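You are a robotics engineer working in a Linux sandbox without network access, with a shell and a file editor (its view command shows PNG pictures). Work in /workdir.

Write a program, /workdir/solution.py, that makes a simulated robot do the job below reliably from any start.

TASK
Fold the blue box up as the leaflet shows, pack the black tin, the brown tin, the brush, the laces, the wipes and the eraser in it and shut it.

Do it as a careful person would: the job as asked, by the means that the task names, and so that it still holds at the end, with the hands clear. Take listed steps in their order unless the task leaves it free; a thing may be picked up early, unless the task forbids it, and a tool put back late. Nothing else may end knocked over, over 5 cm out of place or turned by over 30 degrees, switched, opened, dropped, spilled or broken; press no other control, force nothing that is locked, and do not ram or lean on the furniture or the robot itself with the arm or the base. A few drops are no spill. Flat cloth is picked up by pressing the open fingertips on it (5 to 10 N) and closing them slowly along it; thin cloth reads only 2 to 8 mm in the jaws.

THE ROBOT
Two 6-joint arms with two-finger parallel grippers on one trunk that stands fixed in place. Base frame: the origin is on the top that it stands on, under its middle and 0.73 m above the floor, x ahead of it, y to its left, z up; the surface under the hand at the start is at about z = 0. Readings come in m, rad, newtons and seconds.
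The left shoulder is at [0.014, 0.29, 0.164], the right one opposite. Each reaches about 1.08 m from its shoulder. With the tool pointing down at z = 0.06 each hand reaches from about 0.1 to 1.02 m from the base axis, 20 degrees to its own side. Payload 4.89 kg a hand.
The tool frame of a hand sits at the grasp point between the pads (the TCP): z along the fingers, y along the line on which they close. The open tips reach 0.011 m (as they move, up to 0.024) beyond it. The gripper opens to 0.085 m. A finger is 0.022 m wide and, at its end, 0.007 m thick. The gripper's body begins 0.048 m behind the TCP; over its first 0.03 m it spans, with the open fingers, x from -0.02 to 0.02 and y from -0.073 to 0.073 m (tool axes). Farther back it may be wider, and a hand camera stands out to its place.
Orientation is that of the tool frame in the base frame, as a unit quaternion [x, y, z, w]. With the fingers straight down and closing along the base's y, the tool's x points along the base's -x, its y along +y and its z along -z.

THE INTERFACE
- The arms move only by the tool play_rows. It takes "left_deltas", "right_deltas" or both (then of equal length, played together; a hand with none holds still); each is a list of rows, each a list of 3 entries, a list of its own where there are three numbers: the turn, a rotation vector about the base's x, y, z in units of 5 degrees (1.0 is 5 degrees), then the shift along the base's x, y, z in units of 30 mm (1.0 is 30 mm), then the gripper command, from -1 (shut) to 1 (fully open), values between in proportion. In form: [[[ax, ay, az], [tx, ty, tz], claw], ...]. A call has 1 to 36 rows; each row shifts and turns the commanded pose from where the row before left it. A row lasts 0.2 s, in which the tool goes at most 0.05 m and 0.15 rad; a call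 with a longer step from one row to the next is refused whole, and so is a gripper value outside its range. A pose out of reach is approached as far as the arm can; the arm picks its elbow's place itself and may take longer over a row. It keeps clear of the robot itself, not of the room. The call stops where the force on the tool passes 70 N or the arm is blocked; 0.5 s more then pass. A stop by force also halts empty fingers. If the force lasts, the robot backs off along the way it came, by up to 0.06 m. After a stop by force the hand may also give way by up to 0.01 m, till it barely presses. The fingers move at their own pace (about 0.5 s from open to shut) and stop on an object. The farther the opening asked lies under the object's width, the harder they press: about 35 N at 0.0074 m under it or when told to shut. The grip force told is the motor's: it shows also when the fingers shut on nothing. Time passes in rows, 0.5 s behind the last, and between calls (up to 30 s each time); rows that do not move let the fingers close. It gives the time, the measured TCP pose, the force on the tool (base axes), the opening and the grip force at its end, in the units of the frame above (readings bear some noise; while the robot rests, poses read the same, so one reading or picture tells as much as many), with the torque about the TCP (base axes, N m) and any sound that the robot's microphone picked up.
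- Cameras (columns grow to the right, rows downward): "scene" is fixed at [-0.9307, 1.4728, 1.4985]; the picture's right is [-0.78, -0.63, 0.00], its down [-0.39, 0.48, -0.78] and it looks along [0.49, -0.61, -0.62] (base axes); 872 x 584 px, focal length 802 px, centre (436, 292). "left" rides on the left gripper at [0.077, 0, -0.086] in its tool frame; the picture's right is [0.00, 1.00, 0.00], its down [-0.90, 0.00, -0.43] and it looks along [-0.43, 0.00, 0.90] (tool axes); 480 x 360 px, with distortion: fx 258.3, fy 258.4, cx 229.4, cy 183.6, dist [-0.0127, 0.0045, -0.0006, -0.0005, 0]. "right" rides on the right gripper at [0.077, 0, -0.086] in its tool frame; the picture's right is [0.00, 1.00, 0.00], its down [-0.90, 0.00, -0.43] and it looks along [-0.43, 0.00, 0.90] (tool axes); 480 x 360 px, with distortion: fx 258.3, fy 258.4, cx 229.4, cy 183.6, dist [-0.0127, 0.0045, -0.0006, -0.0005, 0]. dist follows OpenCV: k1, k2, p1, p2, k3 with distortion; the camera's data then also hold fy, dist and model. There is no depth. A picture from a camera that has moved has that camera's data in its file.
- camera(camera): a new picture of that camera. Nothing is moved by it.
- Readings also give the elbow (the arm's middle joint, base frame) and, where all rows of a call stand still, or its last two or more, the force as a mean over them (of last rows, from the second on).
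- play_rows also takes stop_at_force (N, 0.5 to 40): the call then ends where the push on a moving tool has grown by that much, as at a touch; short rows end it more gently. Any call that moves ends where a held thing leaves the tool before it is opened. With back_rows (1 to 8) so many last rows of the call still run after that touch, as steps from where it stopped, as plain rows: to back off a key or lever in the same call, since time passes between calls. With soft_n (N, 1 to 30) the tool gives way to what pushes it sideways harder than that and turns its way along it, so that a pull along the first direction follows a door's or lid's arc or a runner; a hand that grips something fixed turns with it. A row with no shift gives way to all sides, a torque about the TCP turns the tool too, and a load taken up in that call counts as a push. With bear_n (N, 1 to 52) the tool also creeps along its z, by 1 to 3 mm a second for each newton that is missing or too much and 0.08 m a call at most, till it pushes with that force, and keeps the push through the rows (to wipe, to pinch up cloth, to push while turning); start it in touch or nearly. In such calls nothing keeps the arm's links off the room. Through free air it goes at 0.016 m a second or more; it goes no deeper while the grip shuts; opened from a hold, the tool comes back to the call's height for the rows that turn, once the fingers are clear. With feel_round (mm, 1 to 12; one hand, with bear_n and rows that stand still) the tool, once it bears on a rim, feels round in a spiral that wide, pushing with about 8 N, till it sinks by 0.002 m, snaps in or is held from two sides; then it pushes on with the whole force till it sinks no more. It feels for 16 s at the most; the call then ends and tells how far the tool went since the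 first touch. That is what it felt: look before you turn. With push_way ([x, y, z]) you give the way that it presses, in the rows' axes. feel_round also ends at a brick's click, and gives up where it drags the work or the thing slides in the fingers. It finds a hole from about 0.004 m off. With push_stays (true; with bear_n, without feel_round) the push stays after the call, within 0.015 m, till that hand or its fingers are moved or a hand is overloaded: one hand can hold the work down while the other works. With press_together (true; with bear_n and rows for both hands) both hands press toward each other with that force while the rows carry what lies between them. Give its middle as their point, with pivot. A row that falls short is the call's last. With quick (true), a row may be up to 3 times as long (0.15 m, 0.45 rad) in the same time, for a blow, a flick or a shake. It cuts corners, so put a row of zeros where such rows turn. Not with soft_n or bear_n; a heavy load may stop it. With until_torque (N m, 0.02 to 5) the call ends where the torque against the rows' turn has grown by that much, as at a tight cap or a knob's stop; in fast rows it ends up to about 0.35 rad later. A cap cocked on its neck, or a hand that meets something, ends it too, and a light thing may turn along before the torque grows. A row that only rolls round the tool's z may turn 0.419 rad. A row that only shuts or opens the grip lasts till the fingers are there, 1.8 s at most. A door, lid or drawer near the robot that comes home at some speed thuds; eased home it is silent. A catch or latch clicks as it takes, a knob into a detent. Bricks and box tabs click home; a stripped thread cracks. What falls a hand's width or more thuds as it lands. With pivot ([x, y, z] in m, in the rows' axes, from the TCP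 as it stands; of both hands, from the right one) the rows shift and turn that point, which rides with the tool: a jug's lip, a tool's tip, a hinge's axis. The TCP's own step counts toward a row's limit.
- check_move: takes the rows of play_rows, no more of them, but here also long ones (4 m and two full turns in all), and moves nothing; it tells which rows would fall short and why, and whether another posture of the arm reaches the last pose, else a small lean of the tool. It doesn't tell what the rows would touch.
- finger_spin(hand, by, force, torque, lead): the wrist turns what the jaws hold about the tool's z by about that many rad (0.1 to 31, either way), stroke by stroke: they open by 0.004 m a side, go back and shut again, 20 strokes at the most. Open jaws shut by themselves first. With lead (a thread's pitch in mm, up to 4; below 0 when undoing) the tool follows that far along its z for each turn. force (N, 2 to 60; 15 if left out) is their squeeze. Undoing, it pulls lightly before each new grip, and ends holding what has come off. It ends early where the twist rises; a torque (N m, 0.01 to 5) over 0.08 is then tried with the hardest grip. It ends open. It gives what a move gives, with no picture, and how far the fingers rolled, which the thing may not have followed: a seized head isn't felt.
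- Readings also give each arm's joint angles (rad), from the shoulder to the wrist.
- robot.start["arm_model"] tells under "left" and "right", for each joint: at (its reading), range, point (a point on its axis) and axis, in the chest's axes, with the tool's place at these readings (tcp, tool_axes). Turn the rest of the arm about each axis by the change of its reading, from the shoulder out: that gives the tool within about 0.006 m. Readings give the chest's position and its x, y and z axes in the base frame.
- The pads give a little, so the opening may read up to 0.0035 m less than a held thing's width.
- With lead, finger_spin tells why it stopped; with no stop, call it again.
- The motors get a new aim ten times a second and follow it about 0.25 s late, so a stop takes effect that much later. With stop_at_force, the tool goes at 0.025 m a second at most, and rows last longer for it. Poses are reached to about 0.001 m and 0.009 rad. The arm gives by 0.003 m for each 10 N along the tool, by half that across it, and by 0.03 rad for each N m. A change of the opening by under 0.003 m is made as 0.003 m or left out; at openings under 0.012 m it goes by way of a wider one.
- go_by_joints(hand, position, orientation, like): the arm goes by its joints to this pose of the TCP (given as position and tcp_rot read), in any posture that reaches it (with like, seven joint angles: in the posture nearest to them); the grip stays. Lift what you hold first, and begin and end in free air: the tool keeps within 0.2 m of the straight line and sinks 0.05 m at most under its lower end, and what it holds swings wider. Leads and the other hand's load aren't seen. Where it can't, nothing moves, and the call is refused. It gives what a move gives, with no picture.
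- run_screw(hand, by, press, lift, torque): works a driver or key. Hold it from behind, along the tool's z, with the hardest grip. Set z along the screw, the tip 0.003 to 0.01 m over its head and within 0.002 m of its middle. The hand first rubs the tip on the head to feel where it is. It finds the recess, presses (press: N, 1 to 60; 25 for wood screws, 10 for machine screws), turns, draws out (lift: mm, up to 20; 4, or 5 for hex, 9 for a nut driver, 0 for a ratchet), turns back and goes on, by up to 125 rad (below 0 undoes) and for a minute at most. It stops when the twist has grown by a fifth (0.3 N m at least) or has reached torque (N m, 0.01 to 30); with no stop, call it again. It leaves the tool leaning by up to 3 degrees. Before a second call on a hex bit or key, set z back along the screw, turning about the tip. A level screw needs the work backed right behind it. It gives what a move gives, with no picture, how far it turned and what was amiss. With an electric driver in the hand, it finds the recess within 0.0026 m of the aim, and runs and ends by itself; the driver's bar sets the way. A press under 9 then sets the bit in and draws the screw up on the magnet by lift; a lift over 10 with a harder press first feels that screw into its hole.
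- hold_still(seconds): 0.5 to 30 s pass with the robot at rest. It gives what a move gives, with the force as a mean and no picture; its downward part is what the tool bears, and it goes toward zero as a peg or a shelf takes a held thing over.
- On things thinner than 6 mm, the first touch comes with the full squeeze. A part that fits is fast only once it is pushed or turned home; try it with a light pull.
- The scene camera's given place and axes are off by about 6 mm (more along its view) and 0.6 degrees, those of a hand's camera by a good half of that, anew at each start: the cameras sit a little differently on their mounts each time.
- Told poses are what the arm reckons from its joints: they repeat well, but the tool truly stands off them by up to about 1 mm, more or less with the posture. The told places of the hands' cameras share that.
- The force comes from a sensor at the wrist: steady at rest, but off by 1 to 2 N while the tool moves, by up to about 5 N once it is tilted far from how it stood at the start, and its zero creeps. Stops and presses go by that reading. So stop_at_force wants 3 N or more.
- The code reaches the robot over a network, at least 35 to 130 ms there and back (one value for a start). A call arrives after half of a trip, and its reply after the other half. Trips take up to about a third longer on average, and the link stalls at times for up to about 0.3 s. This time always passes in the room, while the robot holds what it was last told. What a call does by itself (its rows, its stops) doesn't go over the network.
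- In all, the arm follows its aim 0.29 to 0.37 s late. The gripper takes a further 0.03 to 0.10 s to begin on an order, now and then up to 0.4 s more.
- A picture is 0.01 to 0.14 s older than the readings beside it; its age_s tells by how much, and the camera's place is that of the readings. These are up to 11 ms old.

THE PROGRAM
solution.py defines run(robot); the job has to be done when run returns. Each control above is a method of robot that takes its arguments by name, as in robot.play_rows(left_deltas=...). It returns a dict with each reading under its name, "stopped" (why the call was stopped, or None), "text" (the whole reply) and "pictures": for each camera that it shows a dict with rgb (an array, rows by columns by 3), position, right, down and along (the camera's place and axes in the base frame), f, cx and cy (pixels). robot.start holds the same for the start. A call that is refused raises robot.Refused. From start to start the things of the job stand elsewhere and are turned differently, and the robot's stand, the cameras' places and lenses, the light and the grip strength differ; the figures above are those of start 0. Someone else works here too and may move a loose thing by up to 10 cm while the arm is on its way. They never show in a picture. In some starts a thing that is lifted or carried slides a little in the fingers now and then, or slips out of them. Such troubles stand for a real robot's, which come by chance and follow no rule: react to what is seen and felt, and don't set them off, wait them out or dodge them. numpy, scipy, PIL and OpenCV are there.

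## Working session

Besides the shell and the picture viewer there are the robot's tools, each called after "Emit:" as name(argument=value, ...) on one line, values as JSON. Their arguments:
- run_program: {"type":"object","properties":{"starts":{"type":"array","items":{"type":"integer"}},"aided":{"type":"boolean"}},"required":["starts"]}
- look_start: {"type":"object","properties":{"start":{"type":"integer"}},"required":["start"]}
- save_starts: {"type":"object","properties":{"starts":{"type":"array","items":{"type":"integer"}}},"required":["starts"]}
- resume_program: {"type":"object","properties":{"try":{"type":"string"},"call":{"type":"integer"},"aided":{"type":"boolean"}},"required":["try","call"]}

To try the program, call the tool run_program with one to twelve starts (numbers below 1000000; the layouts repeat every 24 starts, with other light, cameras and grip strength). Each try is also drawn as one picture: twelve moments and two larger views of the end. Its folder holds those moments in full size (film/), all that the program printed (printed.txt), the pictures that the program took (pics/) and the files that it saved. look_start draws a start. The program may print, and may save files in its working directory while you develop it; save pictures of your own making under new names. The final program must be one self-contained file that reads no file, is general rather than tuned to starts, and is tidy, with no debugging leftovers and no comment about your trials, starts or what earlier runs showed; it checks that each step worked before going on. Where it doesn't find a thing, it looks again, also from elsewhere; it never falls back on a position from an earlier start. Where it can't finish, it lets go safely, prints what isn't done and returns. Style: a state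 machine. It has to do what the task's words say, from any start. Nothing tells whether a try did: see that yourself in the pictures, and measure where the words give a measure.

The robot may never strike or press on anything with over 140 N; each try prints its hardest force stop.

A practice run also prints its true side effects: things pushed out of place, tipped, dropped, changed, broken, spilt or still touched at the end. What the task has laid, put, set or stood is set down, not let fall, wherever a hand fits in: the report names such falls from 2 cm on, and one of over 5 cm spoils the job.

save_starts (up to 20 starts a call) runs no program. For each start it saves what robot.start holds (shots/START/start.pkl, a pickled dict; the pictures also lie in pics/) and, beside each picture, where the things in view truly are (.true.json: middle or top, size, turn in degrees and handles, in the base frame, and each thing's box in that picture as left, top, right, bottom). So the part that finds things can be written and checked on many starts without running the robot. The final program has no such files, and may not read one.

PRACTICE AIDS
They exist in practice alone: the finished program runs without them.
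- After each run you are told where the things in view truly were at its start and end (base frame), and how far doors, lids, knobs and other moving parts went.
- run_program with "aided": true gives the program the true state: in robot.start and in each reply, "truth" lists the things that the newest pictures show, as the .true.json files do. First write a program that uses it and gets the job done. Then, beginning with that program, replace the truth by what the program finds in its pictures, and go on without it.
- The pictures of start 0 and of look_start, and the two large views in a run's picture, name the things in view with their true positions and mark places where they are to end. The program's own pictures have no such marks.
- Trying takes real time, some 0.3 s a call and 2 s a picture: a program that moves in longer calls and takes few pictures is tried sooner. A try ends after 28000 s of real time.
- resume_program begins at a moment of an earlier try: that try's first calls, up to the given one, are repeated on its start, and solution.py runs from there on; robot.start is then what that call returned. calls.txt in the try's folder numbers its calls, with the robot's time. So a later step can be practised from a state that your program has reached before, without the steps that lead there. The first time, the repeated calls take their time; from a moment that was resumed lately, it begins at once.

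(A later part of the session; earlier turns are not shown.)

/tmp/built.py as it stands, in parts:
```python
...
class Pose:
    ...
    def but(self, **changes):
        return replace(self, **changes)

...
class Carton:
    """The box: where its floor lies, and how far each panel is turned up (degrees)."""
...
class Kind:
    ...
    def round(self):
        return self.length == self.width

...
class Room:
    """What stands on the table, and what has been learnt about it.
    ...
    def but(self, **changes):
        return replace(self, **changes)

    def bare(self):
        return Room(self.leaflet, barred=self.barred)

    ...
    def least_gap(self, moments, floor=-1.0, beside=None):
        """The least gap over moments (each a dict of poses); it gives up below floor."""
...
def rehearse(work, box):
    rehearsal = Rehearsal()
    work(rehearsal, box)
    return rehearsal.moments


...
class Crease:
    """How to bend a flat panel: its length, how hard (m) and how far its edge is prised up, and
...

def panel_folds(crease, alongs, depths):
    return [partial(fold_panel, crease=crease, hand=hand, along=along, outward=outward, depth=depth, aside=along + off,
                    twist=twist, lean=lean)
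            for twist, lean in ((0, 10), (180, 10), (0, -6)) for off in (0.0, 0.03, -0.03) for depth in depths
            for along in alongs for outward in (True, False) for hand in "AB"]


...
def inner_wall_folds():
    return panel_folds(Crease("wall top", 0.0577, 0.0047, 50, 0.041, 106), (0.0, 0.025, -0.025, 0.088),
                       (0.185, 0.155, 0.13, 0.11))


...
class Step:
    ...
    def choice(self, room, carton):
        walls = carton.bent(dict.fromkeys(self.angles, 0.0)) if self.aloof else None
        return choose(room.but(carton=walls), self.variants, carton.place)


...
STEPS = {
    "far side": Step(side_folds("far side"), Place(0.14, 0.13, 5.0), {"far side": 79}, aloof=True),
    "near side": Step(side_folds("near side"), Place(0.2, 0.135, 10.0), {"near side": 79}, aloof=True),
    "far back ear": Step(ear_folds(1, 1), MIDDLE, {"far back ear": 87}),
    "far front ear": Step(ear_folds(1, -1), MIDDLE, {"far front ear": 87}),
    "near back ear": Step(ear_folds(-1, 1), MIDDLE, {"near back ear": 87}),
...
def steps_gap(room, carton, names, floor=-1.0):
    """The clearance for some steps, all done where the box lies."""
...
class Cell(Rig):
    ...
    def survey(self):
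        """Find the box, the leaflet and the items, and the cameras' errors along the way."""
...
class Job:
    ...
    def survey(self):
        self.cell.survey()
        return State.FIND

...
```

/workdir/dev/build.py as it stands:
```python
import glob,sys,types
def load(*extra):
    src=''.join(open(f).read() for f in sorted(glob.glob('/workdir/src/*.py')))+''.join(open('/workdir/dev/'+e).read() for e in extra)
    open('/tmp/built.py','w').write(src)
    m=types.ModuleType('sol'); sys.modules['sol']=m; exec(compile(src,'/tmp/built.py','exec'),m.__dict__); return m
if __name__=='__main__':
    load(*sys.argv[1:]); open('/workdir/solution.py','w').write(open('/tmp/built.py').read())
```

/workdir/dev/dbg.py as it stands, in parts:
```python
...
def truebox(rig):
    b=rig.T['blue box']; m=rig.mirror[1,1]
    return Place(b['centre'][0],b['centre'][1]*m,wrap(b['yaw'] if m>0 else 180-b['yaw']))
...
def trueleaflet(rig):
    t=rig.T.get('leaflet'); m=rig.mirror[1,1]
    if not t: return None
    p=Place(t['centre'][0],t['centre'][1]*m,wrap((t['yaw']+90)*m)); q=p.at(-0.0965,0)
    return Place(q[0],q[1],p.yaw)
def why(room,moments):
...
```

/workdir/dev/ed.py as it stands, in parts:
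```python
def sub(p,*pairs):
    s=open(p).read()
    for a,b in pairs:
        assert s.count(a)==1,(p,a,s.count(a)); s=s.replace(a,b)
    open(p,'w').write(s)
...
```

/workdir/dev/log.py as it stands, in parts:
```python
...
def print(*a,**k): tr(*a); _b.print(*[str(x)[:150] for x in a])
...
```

```bash
sleep 330; cat /tmp/sim_a.txt /tmp/sim_b.txt
```

```text
The box is folded, packed and shut.
0 fB18 DA50 fA16 DB63 f31 f31 f10 f13 fB27 r24 l11 DB67 fB10 fA17 DB67 fA14 s18 5 left [] calls 437 rows 3417 37s
The box is folded, packed and shut.
1 fB27 fA24 DB63 f31 f31 f10 f13 fB23 r24 l11 DB67 fB10 fA17 DB34 fA14 s18 2 left [] calls 394 rows 3096 19s
The box is folded, packed and shut.
2 fB17 DB31 fB24 DB21 fA16 DB21 f29 f28 f10 f13 r24 l11 DB33 fB10 fA17 DB63 fA14 s18 5 left [] calls 449 rows 3558 37s
The box is folded, packed and shut.
3 fB17 DB21 fA16 DB13 f28 f18 f10 f13 fB27 r24 l11 DB29 fB10 fA17 DB67 fA14 s18 5 left [] calls 436 rows 3439 30s
The box is folded, packed and shut.
4 fB13 DA38 fA16 DB44 f31 f31 f10 f13 fB27 r24 l11 DB67 fB10 fA17 DB67 fA14 s18 5 left [] calls 436 rows 3445 27s
The box is folded, packed and shut.
5 fB27 DB43 fA16 DB63 f31 f31 f10 f13 fB27 r24 l11 DB67 fB10 fA17 DB63 fA14 s18 4 left [] calls 426 rows 3369 20s
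The box is folded, packed and shut.
6 n10 fB9 DB17 fA16 DB17 f25 f28 f10 f13 fB27 r24 l11 DB39 fB10 fA17 DB67 fA14 s18 7 left [] calls 451 rows 3483 38s
The box is folded, packed and shut.
7 fB12 DA41 fA16 DB50 f31 f31 f10 f13 fB24 r24 l11 DB67 fB10 fA17 DB67 fA14 s18 4 left [] calls 427 rows 3369 35s
The box is folded, packed and shut.
8 fB12 DB17 fA16 DB63 f31 f31 f10 f13 fB27 r24 l11 DB67 fB10 fA17 DB67 fA14 s18 6 left [] calls 446 rows 3526 27s
The box is folded, packed and shut.
9 fB20 DB32 fA16 DB63 f31 f31 f10 f13 fB27 r24 l11 DB67 fB10 fA17 DB67 fA14 s18 4 left [] calls 426 rows 3365 35s
The box is folded, packed and shut.
10 fB14 DB30 fB11 DB60 fA16 DB60 f31 f20 f10 f13 r24 l11 DB67 fB10 fA17 DB28 fA14 s18 5 left [] calls 448 rows 3553 32s
The box is folded, packed and shut.
12 fB16 DB15 fA16 DB63 f31 f31 f10 f13 fB24 r24 l11 DB67 fB10 fA17 DB48 fA14 s18 5 left [] calls 437 rows 3488 29s
The box is folded, packed and shut.
13 fB22 DA38 fA16 DB42 f31 f31 f10 f13 fB27 r24 l11 DB50 fB10 fA17 DB40 fA14 s18 5 left [] calls 435 rows 3497 29s
The box is folded, packed and shut.
14 fB11 DA37 fA16 DB37 f31 f31 f10 f13 fB27 r24 l11 DB67 fB10 fA17 DB67 fA14 s18 4 left [] calls 429 rows 3442 26s
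The box is folded, packed and shut.
15 n10 fB11 DB31 fB22 DB38 fA16 DB38 f31 f31 f10 f13 r24 l11 DB52 fB10 fA17 DB67 fA14 s18 6 left [] calls 456 rows 3669 32s
The box is folded, packed and shut.
16 fB22 DB44 fA16 DB44 f31 f31 f10 f13 fB27 r24 l11 DB54 fB10 fA17 DB55 fA14 s18 4 left [] calls 428 rows 3364 37s
The box is folded, packed and shut.
17 fB23 DB50 fA16 DB63 f31 f27 f10 f13 fB27 r24 l11 DB61 fB10 fA17 DB34 fA14 s18 4 left [] calls 426 rows 3338 31s
The box is folded, packed and shut.
18 n10 fA19 fB17 DB63 f31 f31 f10 f13 fB27 r24 l11 DB67 fB10 fA17 DB67 fA14 s18 4 left [] calls 407 rows 3188 25s
The box is folded, packed and shut.
19 n10 fB1 DB31 fB24 DB57 fA16 DB47 f31 f31 f10 f13 r24 l11 DB55 fB10 fA17 DB67 fA14 s18 7 left [] calls 464 rows 3764 35s
The box is folded, packed and shut.
20 fB14 DB28 fB27 DB63 fA16 DB63 f31 f31 f10 f13 r24 l11 DB67 fB10 fA17 DB67 fA14 s18 6 left [] calls 459 rows 3581 33s
The box is folded, packed and shut.
21 fB27 DB58 fA16 DB63 f31 f31 f10 f13 fB27 r24 l11 DB67 fB10 fA17 DB67 fA14 s18 3 left [] calls 416 rows 3319 30s
The box is folded, packed and shut.
22 fB17 DB30 fA16 DB27 f20 f20 f10 f13 fB27 r24 l10 DB37 fB10 fA17 DB38 fA14 s18 3 left [] calls 415 rows 3226 31s
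```

```bash
cd /workdir && sleep 20; tail -2 /tmp/sim_a.txt /tmp/sim_b.txt; cat dev/dbg.py | head -80; cat dev/data.py
```

```text
# ---------------------------------------------------------------- dev helpers
import pickle
np.set_printoptions(precision=4,suppress=True,linewidth=200)
SHORT={'front wall':'FW','back wall':'BW','wall top':'WT','inner wall':'IW','lid':'LID','lid flap':'FLAP','left lid wing':'LW','right lid wing':'RW'}
def things(rig,reply=None):
    t=(reply or rig.reply).get('truth') or []
    rig.T=getattr(rig,'T',{})
    t=[x for x in t if x['name']!='leaflet' or abs(x['centre'][1])<.6]
    for x in t: rig.T[x['name']]=x
    return {x['name']:x for x in t}
def snap(rig,*cams,save=None):
    T={}
    for c in cams or ('scene',):
        c=rig.side.get(c,c); r=rig.robot.camera(camera=c); T.update(things(rig,r))
        if save: pickle.dump((dict(r['pictures'][c]),r.get('truth')),open(save+'_'+c+'.pkl','wb'))
    return T
def angs(T):
    b=T.get('blue box')
    return ('box %s %s %s '%(b['centre'],b['yaw'],b['tilt']) if b else '')+' '.join('%s:%g'%(SHORT.get(n[9:],''.join(k[0] for k in n[9:].split()).upper()),t['now']) for n,t in sorted(T.items()) if 'now' in t and n.startswith('blue') and abs(t['now'])>0.5)
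def see(rig,*cams): print('   ',angs(snap(rig,*cams)))
def truebox(rig):
    b=rig.T['blue box']; m=rig.mirror[1,1]
    return Place(b['centre'][0],b['centre'][1]*m,wrap(b['yaw'] if m>0 else 180-b['yaw']))
def show(rig,box,tag,hands='AB'):
    snd=[l for l in rig.reply['text'].split('\n') if 'sound' in l or 'click' in l or 'hear' in l or 'short' in l]
    print(tag,*['%s %s F%s w%.4f'%(h,np.round(box.local(rig.measured(h).point)*1000,1),np.round(turn(-box.yaw)@rig.force(h),1),rig.opening(h)) for h in hands],snd or '','|',angs(things(rig)))

TN={}
def trueitems(rig):
    m=rig.mirror[1,1]; out={}
    for n in KINDS:
        t=rig.T.get(TN.get(n,n))
        if t: out[n]=Place(t['centre'][0],t['centre'][1]*m,0.0 if 'tin' in n else wrap(t['yaw']*m,180))
    return out
def trueleaflet(rig):
    t=rig.T.get('leaflet'); m=rig.mirror[1,1]
    if not t: return None
    p=Place(t['centre'][0],t['centre'][1]*m,wrap((t['yaw']+90)*m)); q=p.at(-0.0965,0)
    return Place(q[0],q[1],p.yaw)
def why(room,moments):
    best=(9,)
    for i,poses in enumerate(moments):
        bodies=[]
        for hand,pose in poses.items():
            f=hand_balls(pose); arm,reach=arm_balls(hand,pose); bodies.append(np.concatenate([f,arm]))
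            balls=np.concatenate([f,arm[3:]]); up=f[f[:,3]>.01]
            a=robot_distance(balls[:,:3])-balls[:,3]; b=room.distance(balls[:,:3])-balls[:,3]
            for n,g in (('reach',reach),('robot%d'%a.argmin(),a.min()),('room%d'%b.argmin(),b.min()),('table',(up[:,2]-up[:,3]).min()),('own arm',ball_gap(f,arm[:8])),('guard',own_gap(np.concatenate([f,arm[16:]]),arm[0,:3]))):
                best=min(best,(round(float(g),4),hand,n,i,len(moments)))
        if len(bodies)==2:
            a,b=bodies; d=np.linalg.norm(a[:,None,:3]-b[None,:,:3],axis=2)-a[:,None,3]-b[None,:,3]-.008
            best=min(best,(round(float(d.min()),4),'AB',str(tuple(int(k) for k in np.unravel_index(d.argmin(),d.shape))),i,len(moments)))
    return best
import glob,pickle,numpy as np
def survey(s):
    f=[f for f in glob.glob('/workdir/runs/05[234]_start%d/survey.pkl'%s)][0]
    return pickle.load(open(f,'rb'))
class R:
    def __init__(s,T):
        s.T=T; s.mirror=np.diag([1,-1. if T['blue box']['centre'][1]<0 else 1,1])
def views(S,s,mounts=None):
    """rebuild the survey's views (poses of the other hand are tracked roughly)"""
    from scipy.spatial.transform import Rotation
    out,T=survey(s); r=R(T); m=r.mirror
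    mounts=mounts or {h:np.zeros(6) for h in 'AB'}
    def pose(o,hand):
        ax=m@Rotation.from_quat(o['rot']).as_matrix()@m; back=-ax[:,2]; lv=np.hypot(*back[:2])
        lean=np.array([back[0],back[1],0])*np.degrees(np.arctan2(lv,back[2]))/max(lv,1e-9)
        fl=S.Pose((0,0,0),0,lean).axes.T@ax
        p=S.Pose((0,0,0),-np.degrees(np.arctan2(fl[1,0],fl[0,0])),lean,min(.085,o['width']))
        return p.but(point=m@o['pos']+ax@p.lever)
    hand=lambda o:'A' if (o['side']=='left')==(m[1,1]>0) else 'B'
    aim={hand(o):pose(o,hand(o)) for o in out[:2]}; vs=[]
    for i,o in enumerate(out):
        h=hand(o); aim[h]=pose(o,h)
        if i==6: aim['A']=S.Pose((.33,.42,.32),-45)
        v=S.View(o['pic'],m,h,mounts[h],S.robot_balls(aim,h)); v.tag={'first tin':'black tin','second tin':'brown tin'}.get(o['tag'],o['tag']); vs.append(v)
    return vs,r,mountstail: option used in invalid context -- 2
```

```bash
cd /workdir && tail -n 2 /tmp/sim_a.txt; tail -n 2 /tmp/sim_b.txt; cat > /tmp/x1.py <<'E'
import sys; sys.path.insert(0,'/workdir/dev')
import build,data,numpy as np
S=build.load('dbg.py')
for s in (19,6,15,14,10):
    r=data.R(data.survey(s)[1]); carton=S.Carton(S.truebox(r)); room=S.Room(S.trueleaflet(r),carton)
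    print(s,carton.place,room.leaflet)
    for name in ('far side','inner wall','near side'):
        st=S.STEPS[name]; bare=room.bare()
        w,g=st.choice(bare,carton)
        print('  ',name,'%.4f'%S.steps_gap(bare,carton,[name]),'%.4f'%g,{k:v for k,v in w.keywords.items() if k!='crease'},S.why(bare.but(carton=carton),S.rehearse(w,carton.place)))
E
OMP_NUM_THREADS=1 python /tmp/x1.py
```

```text
The box is folded, packed and shut.
11 fB22 fA17 DB53 f31 f31 f10 f13 fB27 r24 l11 DB67 fB10 fA17 DB67 fA14 s18 4 left [] calls 416 rows 3289 22s
The box is folded, packed and shut.
23 fB20 DA44 fA16 DB63 f31 f31 f10 f13 fB27 r24 l11 DB67 fB10 fA17 DB62 fA14 s18 4 left [] calls 429 rows 3433 35s
19 Place(x=0.071, y=np.float64(0.211), yaw=28.0) Place(x=np.float64(0.39786721163414657), y=np.float64(0.221410529175149), yaw=np.float64(-5.0))
   far side -0.0629 0.0136 {'hand': 'B', 'along': -0.068, 'outward': True, 'depth': 0.13, 'aside': -0.038000000000000006, 'twist': 0, 'lean': 10} (0.0136, 'AB', '(37, 21)', 19, 24)
   inner wall 0.0010 0.0010 {'hand': 'B', 'along': 0.0, 'outward': True, 'depth': 0.13, 'aside': -0.03, 'twist': 0, 'lean': -6} (0.001, 'AB', '(41, 21)', 19, 24)
   near side -0.0297 -0.0120 {'hand': 'A', 'along': 0.03, 'outward': True, 'depth': 0.19, 'aside': 0.03, 'twist': 0, 'lean': 10} (-0.0054, 'A', 'reach', 14, 24)
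6 Place(x=0.156, y=np.float64(0.175), yaw=-1.0) Place(x=np.float64(0.33786721163414657), y=np.float64(0.264589470824851), yaw=np.float64(5.0))
   far side 0.0089 0.0089 {'hand': 'B', 'along': -0.068, 'outward': False, 'depth': 0.19, 'aside': -0.068, 'twist': 0, 'lean': 10} (0.0089, 'B', 'room1', 6, 24)
   inner wall 0.0021 0.0146 {'hand': 'B', 'along': 0.088, 'outward': True, 'depth': 0.13, 'aside': 0.088, 'twist': 0, 'lean': 10} (0.0146, 'A', 'guard', 2, 24)
   near side -0.0143 0.0150 {'hand': 'A', 'along': 0.03, 'outward': True, 'depth': 0.157, 'aside': 0.03, 'twist': 0, 'lean': 10} (0.0233, 'A', 'reach', 14, 24)
15 Place(x=0.206, y=np.float64(0.27), yaw=-4.0) Place(x=np.float64(0.37050000000000005), y=np.float64(0.27), yaw=np.float64(0.0))
   far side -0.0146 -0.0146 {'hand': 'A', 'along': -0.068, 'outward': False, 'depth': 0.157, 'aside': -0.098, 'twist': 0, 'lean': 10} (-0.0146, 'A', 'room1', 6, 24)
   inner wall 0.0112 0.0112 {'hand': 'B', 'along': 0.088, 'outward': True, 'depth': 0.11, 'aside': 0.088, 'twist': 0, 'lean': 10} (0.0112, 'A', 'guard', 2, 24)
   near side -0.1013 -0.0313 {'hand': 'A', 'along': 0.068, 'outward': True, 'depth': 0.157, 'aside': 0.068, 'twist': 0, 'lean': 10} (-0.0313, 'A', 'guard', 6, 24)
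14 Place(x=0.1, y=np.float64(0.232), yaw=-10.0) Place(x=np.float64(0.355735069149927), y=np.float64(0.3592685002836919), yaw=np.float64(4.0))
   far side 0.0110 0.0110 {'hand': 'B', 'along': -0.068, 'outward': True, 'depth': 0.157, 'aside': -0.098, 'twist': 0, 'lean': 10} (0.011, 'A', 'guard', 3, 24)
   inner wall -0.0026 0.0089 {'hand': 'B', 'along': 0.088, 'outward': True, 'depth': 0.155, 'aside': 0.118, 'twist': 0, 'lean': -6} (0.0089, 'A', 'guard', 2, 24)
   near side -0.0732 -0.0120 {'hand': 'A', 'along': 0.055, 'outward': True, 'depth': 0.157, 'aside': 0.055, 'twist': 0, 'lean': 10} (-0.0112, 'A', 'reach', 14, 24)
10 Place(x=0.161, y=np.float64(0.227), yaw=-23.0) Place(x=np.float64(0.39655878519265725), y=np.float64(0.15963219856820865), yaw=np.float64(2.0))
   far side 0.0087 0.0087 {'hand': 'B', 'along': -0.055, 'outward': True, 'depth': 0.157, 'aside': -0.08499999999999999, 'twist': 0, 'lean': -6} (0.0087, 'AB', '(41, 40)', 19, 24)
   inner wall 0.0144 0.0144 {'hand': 'B', 'along': 0.088, 'outward': True, 'depth': 0.13, 'aside': 0.088, 'twist': 0, 'lean': 10} (0.0144, 'A', 'guard', 2, 24)
   near side -0.0908 -0.0319 {'hand': 'A', 'along': 0.068, 'outward': True, 'depth': 0.157, 'aside': 0.068, 'twist': 0, 'lean': 10} (-0.0319, 'A', 'guard', 6, 24)
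```

```bash
cd /workdir && ls runs | tail -n 40 | tr '\n' ' '; grep -n -A32 "fold inner wall" runs/070_start19/trace.txt | cut -c1-220 | head -60
```

```text
062_start12 062_start2 062_start21 062_start6 062_start9 063_start1 063_start12 063_start21 063_start6 064_start9 065_start1 066_start1 067_start1 068_start1 069_start1 070_start1 070_start10 070_start12 070_start15 070_start18 070_start19 070_start21 070_start3 070_start4 070_start6 071_start10 071_start12 071_start4 072_start0 072_start1 072_start11 072_start12 072_start13 072_start14 072_start16 072_start18 072_start21 072_start5 072_start7 072_start8 148:[188 t340] fold inner wall
149-   190 travel 19 B(168 32 100.0 y118 l3 w0) d(0.4 -0.6 0.3) F(-0 -1 1) w0.0 
150-   192 travel 23 A(49 188 100.0 y-62 l6 w60) d(-0.1 0.8 0.6) F(0 -0 0) w60.0 
151-    glance apart 1.4 share 1.00
152-   195 hold_down 3 A(49 188 15.0 y-62 l6 w60) d(0.1 0.2 -0.1) F(1 0 0) w60.0 
153-   196 hold_down 5 A(49 188 -9.0 y-62 l6 w60) d(0.1 -0.3 10.7) F(-6 11 40) w64.8 
154-   197 prise 3 A*(49 188 -9.0 y-62 l6 w60) d(0.2 -0.4 10.7) F(-6 11 40) w64.8 B(168 32 7.0 y118 l3 w0) d(-0.1 0.2 -0.2) F(-1 -1 0) w0.0 
155-   198 prise 6 A*(49 188 -9.0 y-62 l6 w60) d(0.2 -0.5 10.7) F(-6 11 40) w64.8 B(168 32 -1.5 y118 l3 w0) d(-0.0 0.4 1.4) F(-1 -2 4) w0.0 
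156-   199 prise 5 A*(49 188 -9.0 y-62 l6 w60) d(0.2 -0.5 10.7) F(-5 11 40) w64.8 B(163 41 0.5 y118 l3 w0) d(2.2 -3.5 -0.7) F(7 -15 2) w0.0 
157-   200 prise 10 A*(49 188 -9.0 y-62 l6 w60) d(0.2 -0.5 10.7) F(-6 11 40) w64.8 B(154 58 39.5 y118 l3 w0) d(1.5 -2.8 3.1) F(6 -13 10) w0.0 IW:40 WT:13 
158-   201 prise  A*(49 188 -9.0 y-62 l6 w60) d(0.2 -0.5 10.7) F(-5 11 40) w64.8 B*(154 58 39.5 y118 l3 w0) d(1.5 -2.6 3.1) F(5 -13 10) w0.0 IW:42 WT:12 
159-   202 prise 9 A*(49 188 -9.0 y-62 l6 w60) d(0.4 -0.6 10.7) F(-5 11 40) w64.8 B(168 32 4.0 y118 l3 w0) d(-0.2 0.2 0.4) F(-0 -1 0) w0.0 IW:18 WT:0 
160-   203 fold_pane 13 A*(49 188 -9.0 y-62 l6 w60) d(0.4 -0.7 10.7) F(-5 10 40) w64.8 B(143 78 42.8 y118 l0 w0) d(-0.1 -0.3 0.4) F(1 -5 2) w0.0 IW:65 FW:6 WT:13 
161-   204 fold_pane 8 A*(49 188 -9.0 y-62 l6 w60) d(0.4 -0.7 10.7) F(-5 10 39) w64.8 B(133 97 41.3 y118 l0 w0) d(0.0 -0.9 0.4) F(2 -5 1) w0.0 IW:96 FW:9 
162-   205 fold_pane  A*(49 188 -9.0 y-62 l6 w60) d(0.4 -0.8 10.8) F(-5 10 39) w64.8 B*(133 97 41.3 y118 l0 w0) d(0.0 -0.8 0.2) F(2 -4 1) w0.0 IW:97 
163-   206 fold_pane 13 A*(49 188 -9.0 y-62 l6 w60) d(0.5 -0.8 10.8) F(-5 9 39) w64.8 B(162 42 100.0 y118 l0 w0) d(-0.8 -0.1 0.6) F(1 -1 -0) w0.0 IW:56 FW:1 WT:2 
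164-   207 lift_off 3 A(49 188 100.0 y-62 l6 w60) d(0.1 -0.9 -28.5) F(0 -0 -0) w61.6 
165-      ! left joints allow a turn about the tool's z of: [2.967, -2.967] / stopped in row 3 (left hand): the held thing left the tool; the commanded pose is now the measured one
166-   208 lift_off 1 A(49 188 100.0 y-62 l6 w60) d(-0.3 0.0 -0.1) F(1 -0 -0) w61.1 
167-   210 travel 14 B(280 -290 200.0 y90 l0 w0) d(-0.5 -0.1 0.1) F(0 -1 -0) w0.0 
168-   212 travel 8 A(62 177 198.3 y-62 l24 w0) d(-0.6 -0.2 0.2) F(0 1 -0) w0.0 
169-   215 travel 18 A(270 310 240.0 y-90 l0 w0) d(0.8 0.5 0.0) F(1 -0 0) w0.0 
170-   217 travel 14 B(133 96 225.7 y118 l4 w0) d(-0.9 -0.0 0.0) F(0 -1 -0) w0.0 
171-    look 71,211,28.5 share 0.95 err(-0.4 0.3 -0.5) | 29.0 0 FW:0.9 IW:56.2 WT:2.4
172-    angle inner wall 58.0
173-[218 t416] slide far side
174-   220 travel 18 B(140 83 99.0 y209 l0 w75) d(0.4 -0.5 -0.2) F(0 -1 0) w75.2 
175-    glance apart 1.9 share 0.72
176-   222 pinch 1 B(140 83 69.0 y209 l0 w75) d(0.5 -0.3 -0.3) F(0 -1 1) w75.2 
177-   223 pinch 3 B(140 83 29.0 y209 l0 w75) d(-0.9 0.1 0.0) F(-0 -1 0) w75.2 
178-   224 pinch 3 B(140 83 19.8 y209 l0 w0) d(-0.3 1.8 3.1) F(-2 -0 9) w2.9 IW:85 FW:-0 WT:5 box 70 214 2 
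179-   225 drag_box 9 B(183 -14 19.8 y189 l0 w0) d(-0.8 2.4 3.0) F(-2 1 6) w3.2 WT:4 box 158 133 2 
180-   226 let_go 3 B(183 -14 29.0 y189 l0 w75) d(-0.8 2.4 3.2) F(-0 -1 -1) w74.9 IW:56 WT:2 box 157 137 2 
```

```bash
cd /workdir && cat > /tmp/x2.py <<'E'
import sys; sys.path.insert(0,'/workdir/dev')
import build,data,numpy as np, itertools
from functools import partial
S=build.load('dbg.py')
r=data.R(data.survey(19)[1]); carton=S.Carton(S.truebox(r)); room=S.Room(S.trueleaflet(r),carton)
cr=S.Crease("wall top", 0.0577, 0.0047, 50, 0.041, 106)
res=[]
bare=room.bare().but(carton=carton)
for along,depth,off,(tw,lean),outw in itertools.product((0,.025,.05,.07,.088),(.11,.13,.145,.155,.185),(0,.03,-.03),((0,10),(0,3),(0,0),(0,-6),(180,10)),(True,False)):
    w=partial(S.fold_panel,crease=cr,hand='B',along=along,outward=outw,depth=depth,aside=along+off,twist=tw,lean=lean)
    m=S.rehearse(w,carton.place); g=bare.least_gap(m,-0.005)
    res.append((round(g,4),along,depth,off,tw,lean,outw,m))
res.sort(key=lambda r:-r[0])
for r_ in res[:14]: print(r_[:-1],S.why(bare,r_[-1]))
E
OMP_NUM_THREADS=1 python /tmp/x2.py
```

```text
(0.001, 0, 0.13, -0.03, 0, -6, True) (0.001, 'AB', '(41, 21)', 19, 24)
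(-0.0051, 0.088, 0.13, 0.03, 0, -6, True) (-0.0245, 'A', 'guard', 2, 24)
(-0.0051, 0.088, 0.13, 0.03, 0, -6, False) (-0.0369, 'AB', '(20, 17)', 19, 24)
(-0.0052, 0.07, 0.13, 0.03, 0, -6, True) (-0.0254, 'A', 'guard', 2, 24)
(-0.0052, 0.07, 0.13, 0.03, 0, -6, False) (-0.0369, 'AB', '(20, 17)', 19, 24)
(-0.0054, 0.025, 0.11, 0.03, 0, -6, True) (-0.018, 'AB', '(41, 21)', 19, 24)
(-0.0054, 0.025, 0.11, 0.03, 0, -6, False) (-0.0522, 'AB', '(20, 17)', 19, 24)
(-0.0054, 0.05, 0.13, 0.03, 0, -6, True) (-0.0251, 'A', 'guard', 2, 24)
(-0.0054, 0.05, 0.13, 0.03, 0, -6, False) (-0.0369, 'AB', '(20, 17)', 19, 24)
(-0.0058, 0.025, 0.11, 0, 0, 3, True) (-0.0442, 'A', 'guard', 2, 24)
(-0.0058, 0.025, 0.11, 0, 0, 3, False) (-0.0442, 'A', 'guard', 2, 24)
(-0.0058, 0.088, 0.11, -0.03, 0, -6, True) (-0.018, 'AB', '(41, 21)', 19, 24)
(-0.0058, 0.088, 0.11, -0.03, 0, -6, False) (-0.0522, 'AB', '(20, 10)', 19, 24)
(-0.006, 0.088, 0.13, 0, 0, -6, True) (-0.0254, 'A', 'guard', 2, 24)
```

```bash
cd /workdir && cat > /tmp/x2.py <<'E'
import sys; sys.path.insert(0,'/workdir/dev')
import build,data,numpy as np, itertools
from functools import partial
S=build.load('dbg.py')
r=data.R(data.survey(19)[1]); carton=S.Carton(S.truebox(r)); room=S.Room(S.trueleaflet(r),carton)
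cr=S.Crease("wall top", 0.0577, 0.0047, 50, 0.041, 106)
res=[]
bare=room.bare().but(carton=carton)
for along,depth,aside,(tw,lean),outw in itertools.product((-.05,-.025,0,.025,.05,.088),(.11,.13,.145,.16),(-.09,-.06,-.03,0),((0,10),(0,3),(0,-6),(180,10),(180,-6),(90,0),(-90,0),(45,0),(-45,0)),(True,)):
    w=partial(S.fold_panel,crease=cr,hand='B',along=along,outward=outw,depth=depth,aside=aside,twist=tw,lean=lean)
    m=S.rehearse(w,carton.place); g=bare.least_gap(m,-0.001)
    res.append((round(g,4),along,depth,aside,tw,lean,outw,m))
res.sort(key=lambda r:-r[0])
for r_ in res[:24]: print(r_[:-1],S.why(bare,r_[-1]))
E
OMP_NUM_THREADS=1 python /tmp/x2.py
```

```text
(0.0277, 0.025, 0.11, -0.09, 0, -6, True) (0.0277, 'A', 'table', 2, 24)
(0.0277, 0.05, 0.11, -0.09, 0, -6, True) (0.0277, 'A', 'table', 2, 24)
(0.0277, 0.05, 0.11, -0.06, 0, -6, True) (0.0277, 'A', 'table', 2, 24)
(0.0277, 0.088, 0.11, -0.09, 0, -6, True) (0.0277, 'A', 'table', 2, 24)
(0.0277, 0.088, 0.11, -0.06, 0, -6, True) (0.0277, 'A', 'table', 2, 24)
(0.0217, 0, 0.11, -0.09, 90, 0, True) (0.0217, 'A', 'guard', 2, 24)
(0.0217, 0, 0.11, -0.09, 45, 0, True) (0.0217, 'A', 'guard', 2, 24)
(0.0217, 0, 0.11, -0.09, -45, 0, True) (0.0217, 'A', 'guard', 2, 24)
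(0.0217, 0.025, 0.11, -0.09, 90, 0, True) (0.0217, 'A', 'guard', 2, 24)
(0.0217, 0.025, 0.11, -0.09, -90, 0, True) (0.0217, 'A', 'guard', 2, 24)
(0.0217, 0.025, 0.11, -0.09, 45, 0, True) (0.0217, 'A', 'guard', 2, 24)
(0.0217, 0.025, 0.11, -0.09, -45, 0, True) (0.0217, 'A', 'guard', 2, 24)
(0.0217, 0.05, 0.11, -0.09, 90, 0, True) (0.0217, 'A', 'guard', 2, 24)
(0.0217, 0.05, 0.11, -0.09, -90, 0, True) (0.0217, 'A', 'guard', 2, 24)
(0.0217, 0.05, 0.11, -0.09, 45, 0, True) (0.0217, 'A', 'guard', 2, 24)
(0.0217, 0.05, 0.11, -0.09, -45, 0, True) (0.0217, 'A', 'guard', 2, 24)
(0.0217, 0.088, 0.11, -0.09, 90, 0, True) (0.0217, 'A', 'guard', 2, 24)
(0.0217, 0.088, 0.11, -0.09, -90, 0, True) (0.0217, 'A', 'guard', 2, 24)
(0.0217, 0.088, 0.11, -0.09, 45, 0, True) (0.0217, 'A', 'guard', 2, 24)
(0.0217, 0.088, 0.11, -0.09, -45, 0, True) (0.0217, 'A', 'guard', 2, 24)
(0.0213, 0, 0.11, -0.09, -90, 0, True) (0.0213, 'AB', '(17, 18)', 19, 24)
(0.021, 0, 0.13, -0.09, 0, -6, True) (0.0277, 'A', 'table', 2, 24)
(0.021, 0.025, 0.13, -0.09, 0, -6, True) (0.0277, 'A', 'table', 2, 24)
(0.021, 0.05, 0.13, -0.09, 0, -6, True) (0.0277, 'A', 'table', 2, 24)
```

```bash
cd /workdir && sed -i 's/itertools.product(.*/itertools.product((-.025,0,.025),(.11,.12,.13,.14,.155),(-.06,-.05,-.04,-.03),((0,3),(0,-6)),(True,)):/' /tmp/x2.py && OMP_NUM_THREADS=1 python /tmp/x2.py
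```

```text
(0.0198, 0.025, 0.12, -0.06, 0, -6, True) (0.0198, 'AB', '(41, 21)', 19, 24)
(0.0156, 0.025, 0.13, -0.06, 0, -6, True) (0.0156, 'A', 'guard', 2, 24)
(0.0132, 0.025, 0.12, -0.05, 0, -6, True) (0.0132, 'AB', '(41, 21)', 19, 24)
(0.0129, 0, 0.13, -0.06, 0, -6, True) (0.0129, 'AB', '(41, 21)', 19, 24)
(0.0126, 0.025, 0.11, -0.06, 0, -6, True) (0.0126, 'AB', '(41, 21)', 19, 24)
(0.0106, 0.025, 0.13, -0.05, 0, -6, True) (0.0106, 'A', 'guard', 2, 24)
(0.0082, 0, 0.13, -0.05, 0, -6, True) (0.0082, 'AB', '(41, 21)', 19, 24)
(0.0078, 0, 0.14, -0.06, 0, -6, True) (0.0078, 'A', 'guard', 2, 24)
(0.0078, 0.025, 0.14, -0.06, 0, -6, True) (0.0078, 'A', 'guard', 2, 24)
(0.0072, 0.025, 0.12, -0.04, 0, -6, True) (0.0072, 'AB', '(41, 21)', 19, 24)
(0.0067, -0.025, 0.14, -0.06, 0, -6, True) (0.0067, 'B', 'robot16', 16, 24)
(0.0059, 0.025, 0.13, -0.04, 0, -6, True) (0.0059, 'A', 'guard', 2, 24)
(0.0056, 0.025, 0.11, -0.05, 0, -6, True) (0.0056, 'AB', '(41, 21)', 19, 24)
(0.0044, 0, 0.12, -0.06, 0, -6, True) (0.0044, 'AB', '(41, 21)', 19, 24)
(0.0042, 0, 0.13, -0.04, 0, -6, True) (0.0042, 'AB', '(41, 21)', 19, 24)
(0.0028, -0.025, 0.14, -0.05, 0, -6, True) (0.0028, 'A', 'guard', 2, 24)
(0.0028, 0, 0.14, -0.05, 0, -6, True) (0.0028, 'A', 'guard', 2, 24)
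(0.0028, 0.025, 0.14, -0.05, 0, -6, True) (0.0028, 'A', 'guard', 2, 24)
(0.0025, -0.025, 0.13, -0.06, 0, -6, True) (0.0025, 'AB', '(41, 21)', 19, 24)
(0.0018, 0.025, 0.12, -0.03, 0, -6, True) (0.0018, 'AB', '(41, 21)', 19, 24)
(0.0015, 0.025, 0.13, -0.03, 0, -6, True) (0.0015, 'A', 'guard', 2, 24)
(0.001, 0, 0.13, -0.03, 0, -6, True) (0.001, 'AB', '(41, 21)', 19, 24)
(-0.0003, -0.025, 0.13, -0.05, 0, -6, True) (-0.0003, 'AB', '(41, 21)', 19, 24)
(-0.0007, 0, 0.12, -0.05, 0, -6, True) (-0.0007, 'AB', '(41, 21)', 19, 24)
```

```bash
cd /workdir && cat dev/ed.py; python - <<'E'
import sys; sys.path.insert(0,'dev')
from ed import *
sub('src/d_plans.py','''def panel_folds(crease, alongs, depths):
    return [partial(fold_panel, crease=crease, hand=hand, along=along, outward=outward, depth=depth, aside=along + off,
                    twist=twist, lean=lean)
            for twist, lean in ((0, 10), (180, 10), (0, -6)) for off in (0.0, 0.03, -0.03) for depth in depths''','''def panel_folds(crease, alongs, depths, offs=(0.0, 0.03, -0.03)):
    return [partial(fold_panel, crease=crease, hand=hand, along=along, outward=outward, depth=depth, aside=along + off,
                    twist=twist, lean=lean)
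            for twist, lean in ((0, 10), (180, 10), (0, -6)) for off in offs for depth in depths''')
sub('src/d_plans.py','''(0.185, 0.155, 0.13, 0.11))''','''(0.185, 0.155, 0.13, 0.11), (0.0, 0.03, -0.03, -0.05))''')
E
OMP_NUM_THREADS=1 python /tmp/x1.py | grep -v near; awk 'length>120{print FILENAME":"FNR": "length}' src/*.py; python -m pyflakes /tmp/built.py 2>&1 | head
```

```text
def sub(p,*pairs):
    s=open(p).read()
    for a,b in pairs:
        assert s.count(a)==1,(p,a,s.count(a)); s=s.replace(a,b)
    open(p,'w').write(s)
def between(p,a,b):
    s=open(p).read(); i=s.index(a); return s[i:s.index(b,i)]
19 Place(x=0.071, y=np.float64(0.211), yaw=28.0) Place(x=np.float64(0.39786721163414657), y=np.float64(0.221410529175149), yaw=np.float64(-5.0))
   far side -0.0629 0.0136 {'hand': 'B', 'along': -0.068, 'outward': True, 'depth': 0.13, 'aside': -0.038000000000000006, 'twist': 0, 'lean': 10} (0.0136, 'AB', '(37, 21)', 19, 24)
   inner wall 0.0010 0.0010 {'hand': 'B', 'along': 0.0, 'outward': True, 'depth': 0.13, 'aside': -0.03, 'twist': 0, 'lean': -6} (0.001, 'AB', '(41, 21)', 19, 24)
6 Place(x=0.156, y=np.float64(0.175), yaw=-1.0) Place(x=np.float64(0.33786721163414657), y=np.float64(0.264589470824851), yaw=np.float64(5.0))
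   far side 0.0089 0.0089 {'hand': 'B', 'along': -0.068, 'outward': False, 'depth': 0.19, 'aside': -0.068, 'twist': 0, 'lean': 10} (0.0089, 'B', 'room1', 6, 24)
   inner wall 0.0021 0.0146 {'hand': 'B', 'along': 0.088, 'outward': True, 'depth': 0.13, 'aside': 0.088, 'twist': 0, 'lean': 10} (0.0146, 'A', 'guard', 2, 24)
15 Place(x=0.206, y=np.float64(0.27), yaw=-4.0) Place(x=np.float64(0.37050000000000005), y=np.float64(0.27), yaw=np.float64(0.0))
   far side -0.0146 -0.0146 {'hand': 'A', 'along': -0.068, 'outward': False, 'depth': 0.157, 'aside': -0.098, 'twist': 0, 'lean': 10} (-0.0146, 'A', 'room1', 6, 24)
   inner wall 0.0112 0.0112 {'hand': 'B', 'along': 0.088, 'outward': True, 'depth': 0.11, 'aside': 0.088, 'twist': 0, 'lean': 10} (0.0112, 'A', 'guard', 2, 24)
14 Place(x=0.1, y=np.float64(0.232), yaw=-10.0) Place(x=np.float64(0.355735069149927), y=np.float64(0.3592685002836919), yaw=np.float64(4.0))
   far side 0.0110 0.0110 {'hand': 'B', 'along': -0.068, 'outward': True, 'depth': 0.157, 'aside': -0.098, 'twist': 0, 'lean': 10} (0.011, 'A', 'guard', 3, 24)
   inner wall -0.0026 0.0089 {'hand': 'B', 'along': 0.088, 'outward': True, 'depth': 0.155, 'aside': 0.118, 'twist': 0, 'lean': -6} (0.0089, 'A', 'guard', 2, 24)
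10 Place(x=0.161, y=np.float64(0.227), yaw=-23.0) Place(x=np.float64(0.39655878519265725), y=np.float64(0.15963219856820865), yaw=np.float64(2.0))
   far side 0.0087 0.0087 {'hand': 'B', 'along': -0.055, 'outward': True, 'depth': 0.157, 'aside': -0.08499999999999999, 'twist': 0, 'lean': -6} (0.0087, 'AB', '(41, 40)', 19, 24)
   inner wall 0.0144 0.0144 {'hand': 'B', 'along': 0.088, 'outward': True, 'depth': 0.13, 'aside': 0.088, 'twist': 0, 'lean': 10} (0.0144, 'A', 'guard', 2, 24)
src/c_room.py:165: 121
src/d_plans.py:181: 121
src/d_plans.py:224: 122
src/d_plans.py:331: 123
src/d_plans.py:338: 123
src/d_plans.py:384: 129
src/d_plans.py:404: 126
src/d_plans.py:418: 121
src/d_plans.py:521: 123
src/d_plans.py:585: 121
src/e_sight.py:237: 123
src/f_cell.py:102: 124
src/f_cell.py:103: 121
src/f_cell.py:175: 122
src/f_cell.py:222: 128
src/g_job.py:96: 124
python3.13: No module named pyflakesTraceback (most recent call last):
  File "<stdin>", line 3, in <module>
  File "/workdir/dev/ed.py", line 3, in sub
    for a,b in pairs:
        ^^^
ValueError: too many values to unpack (expected 2)
```

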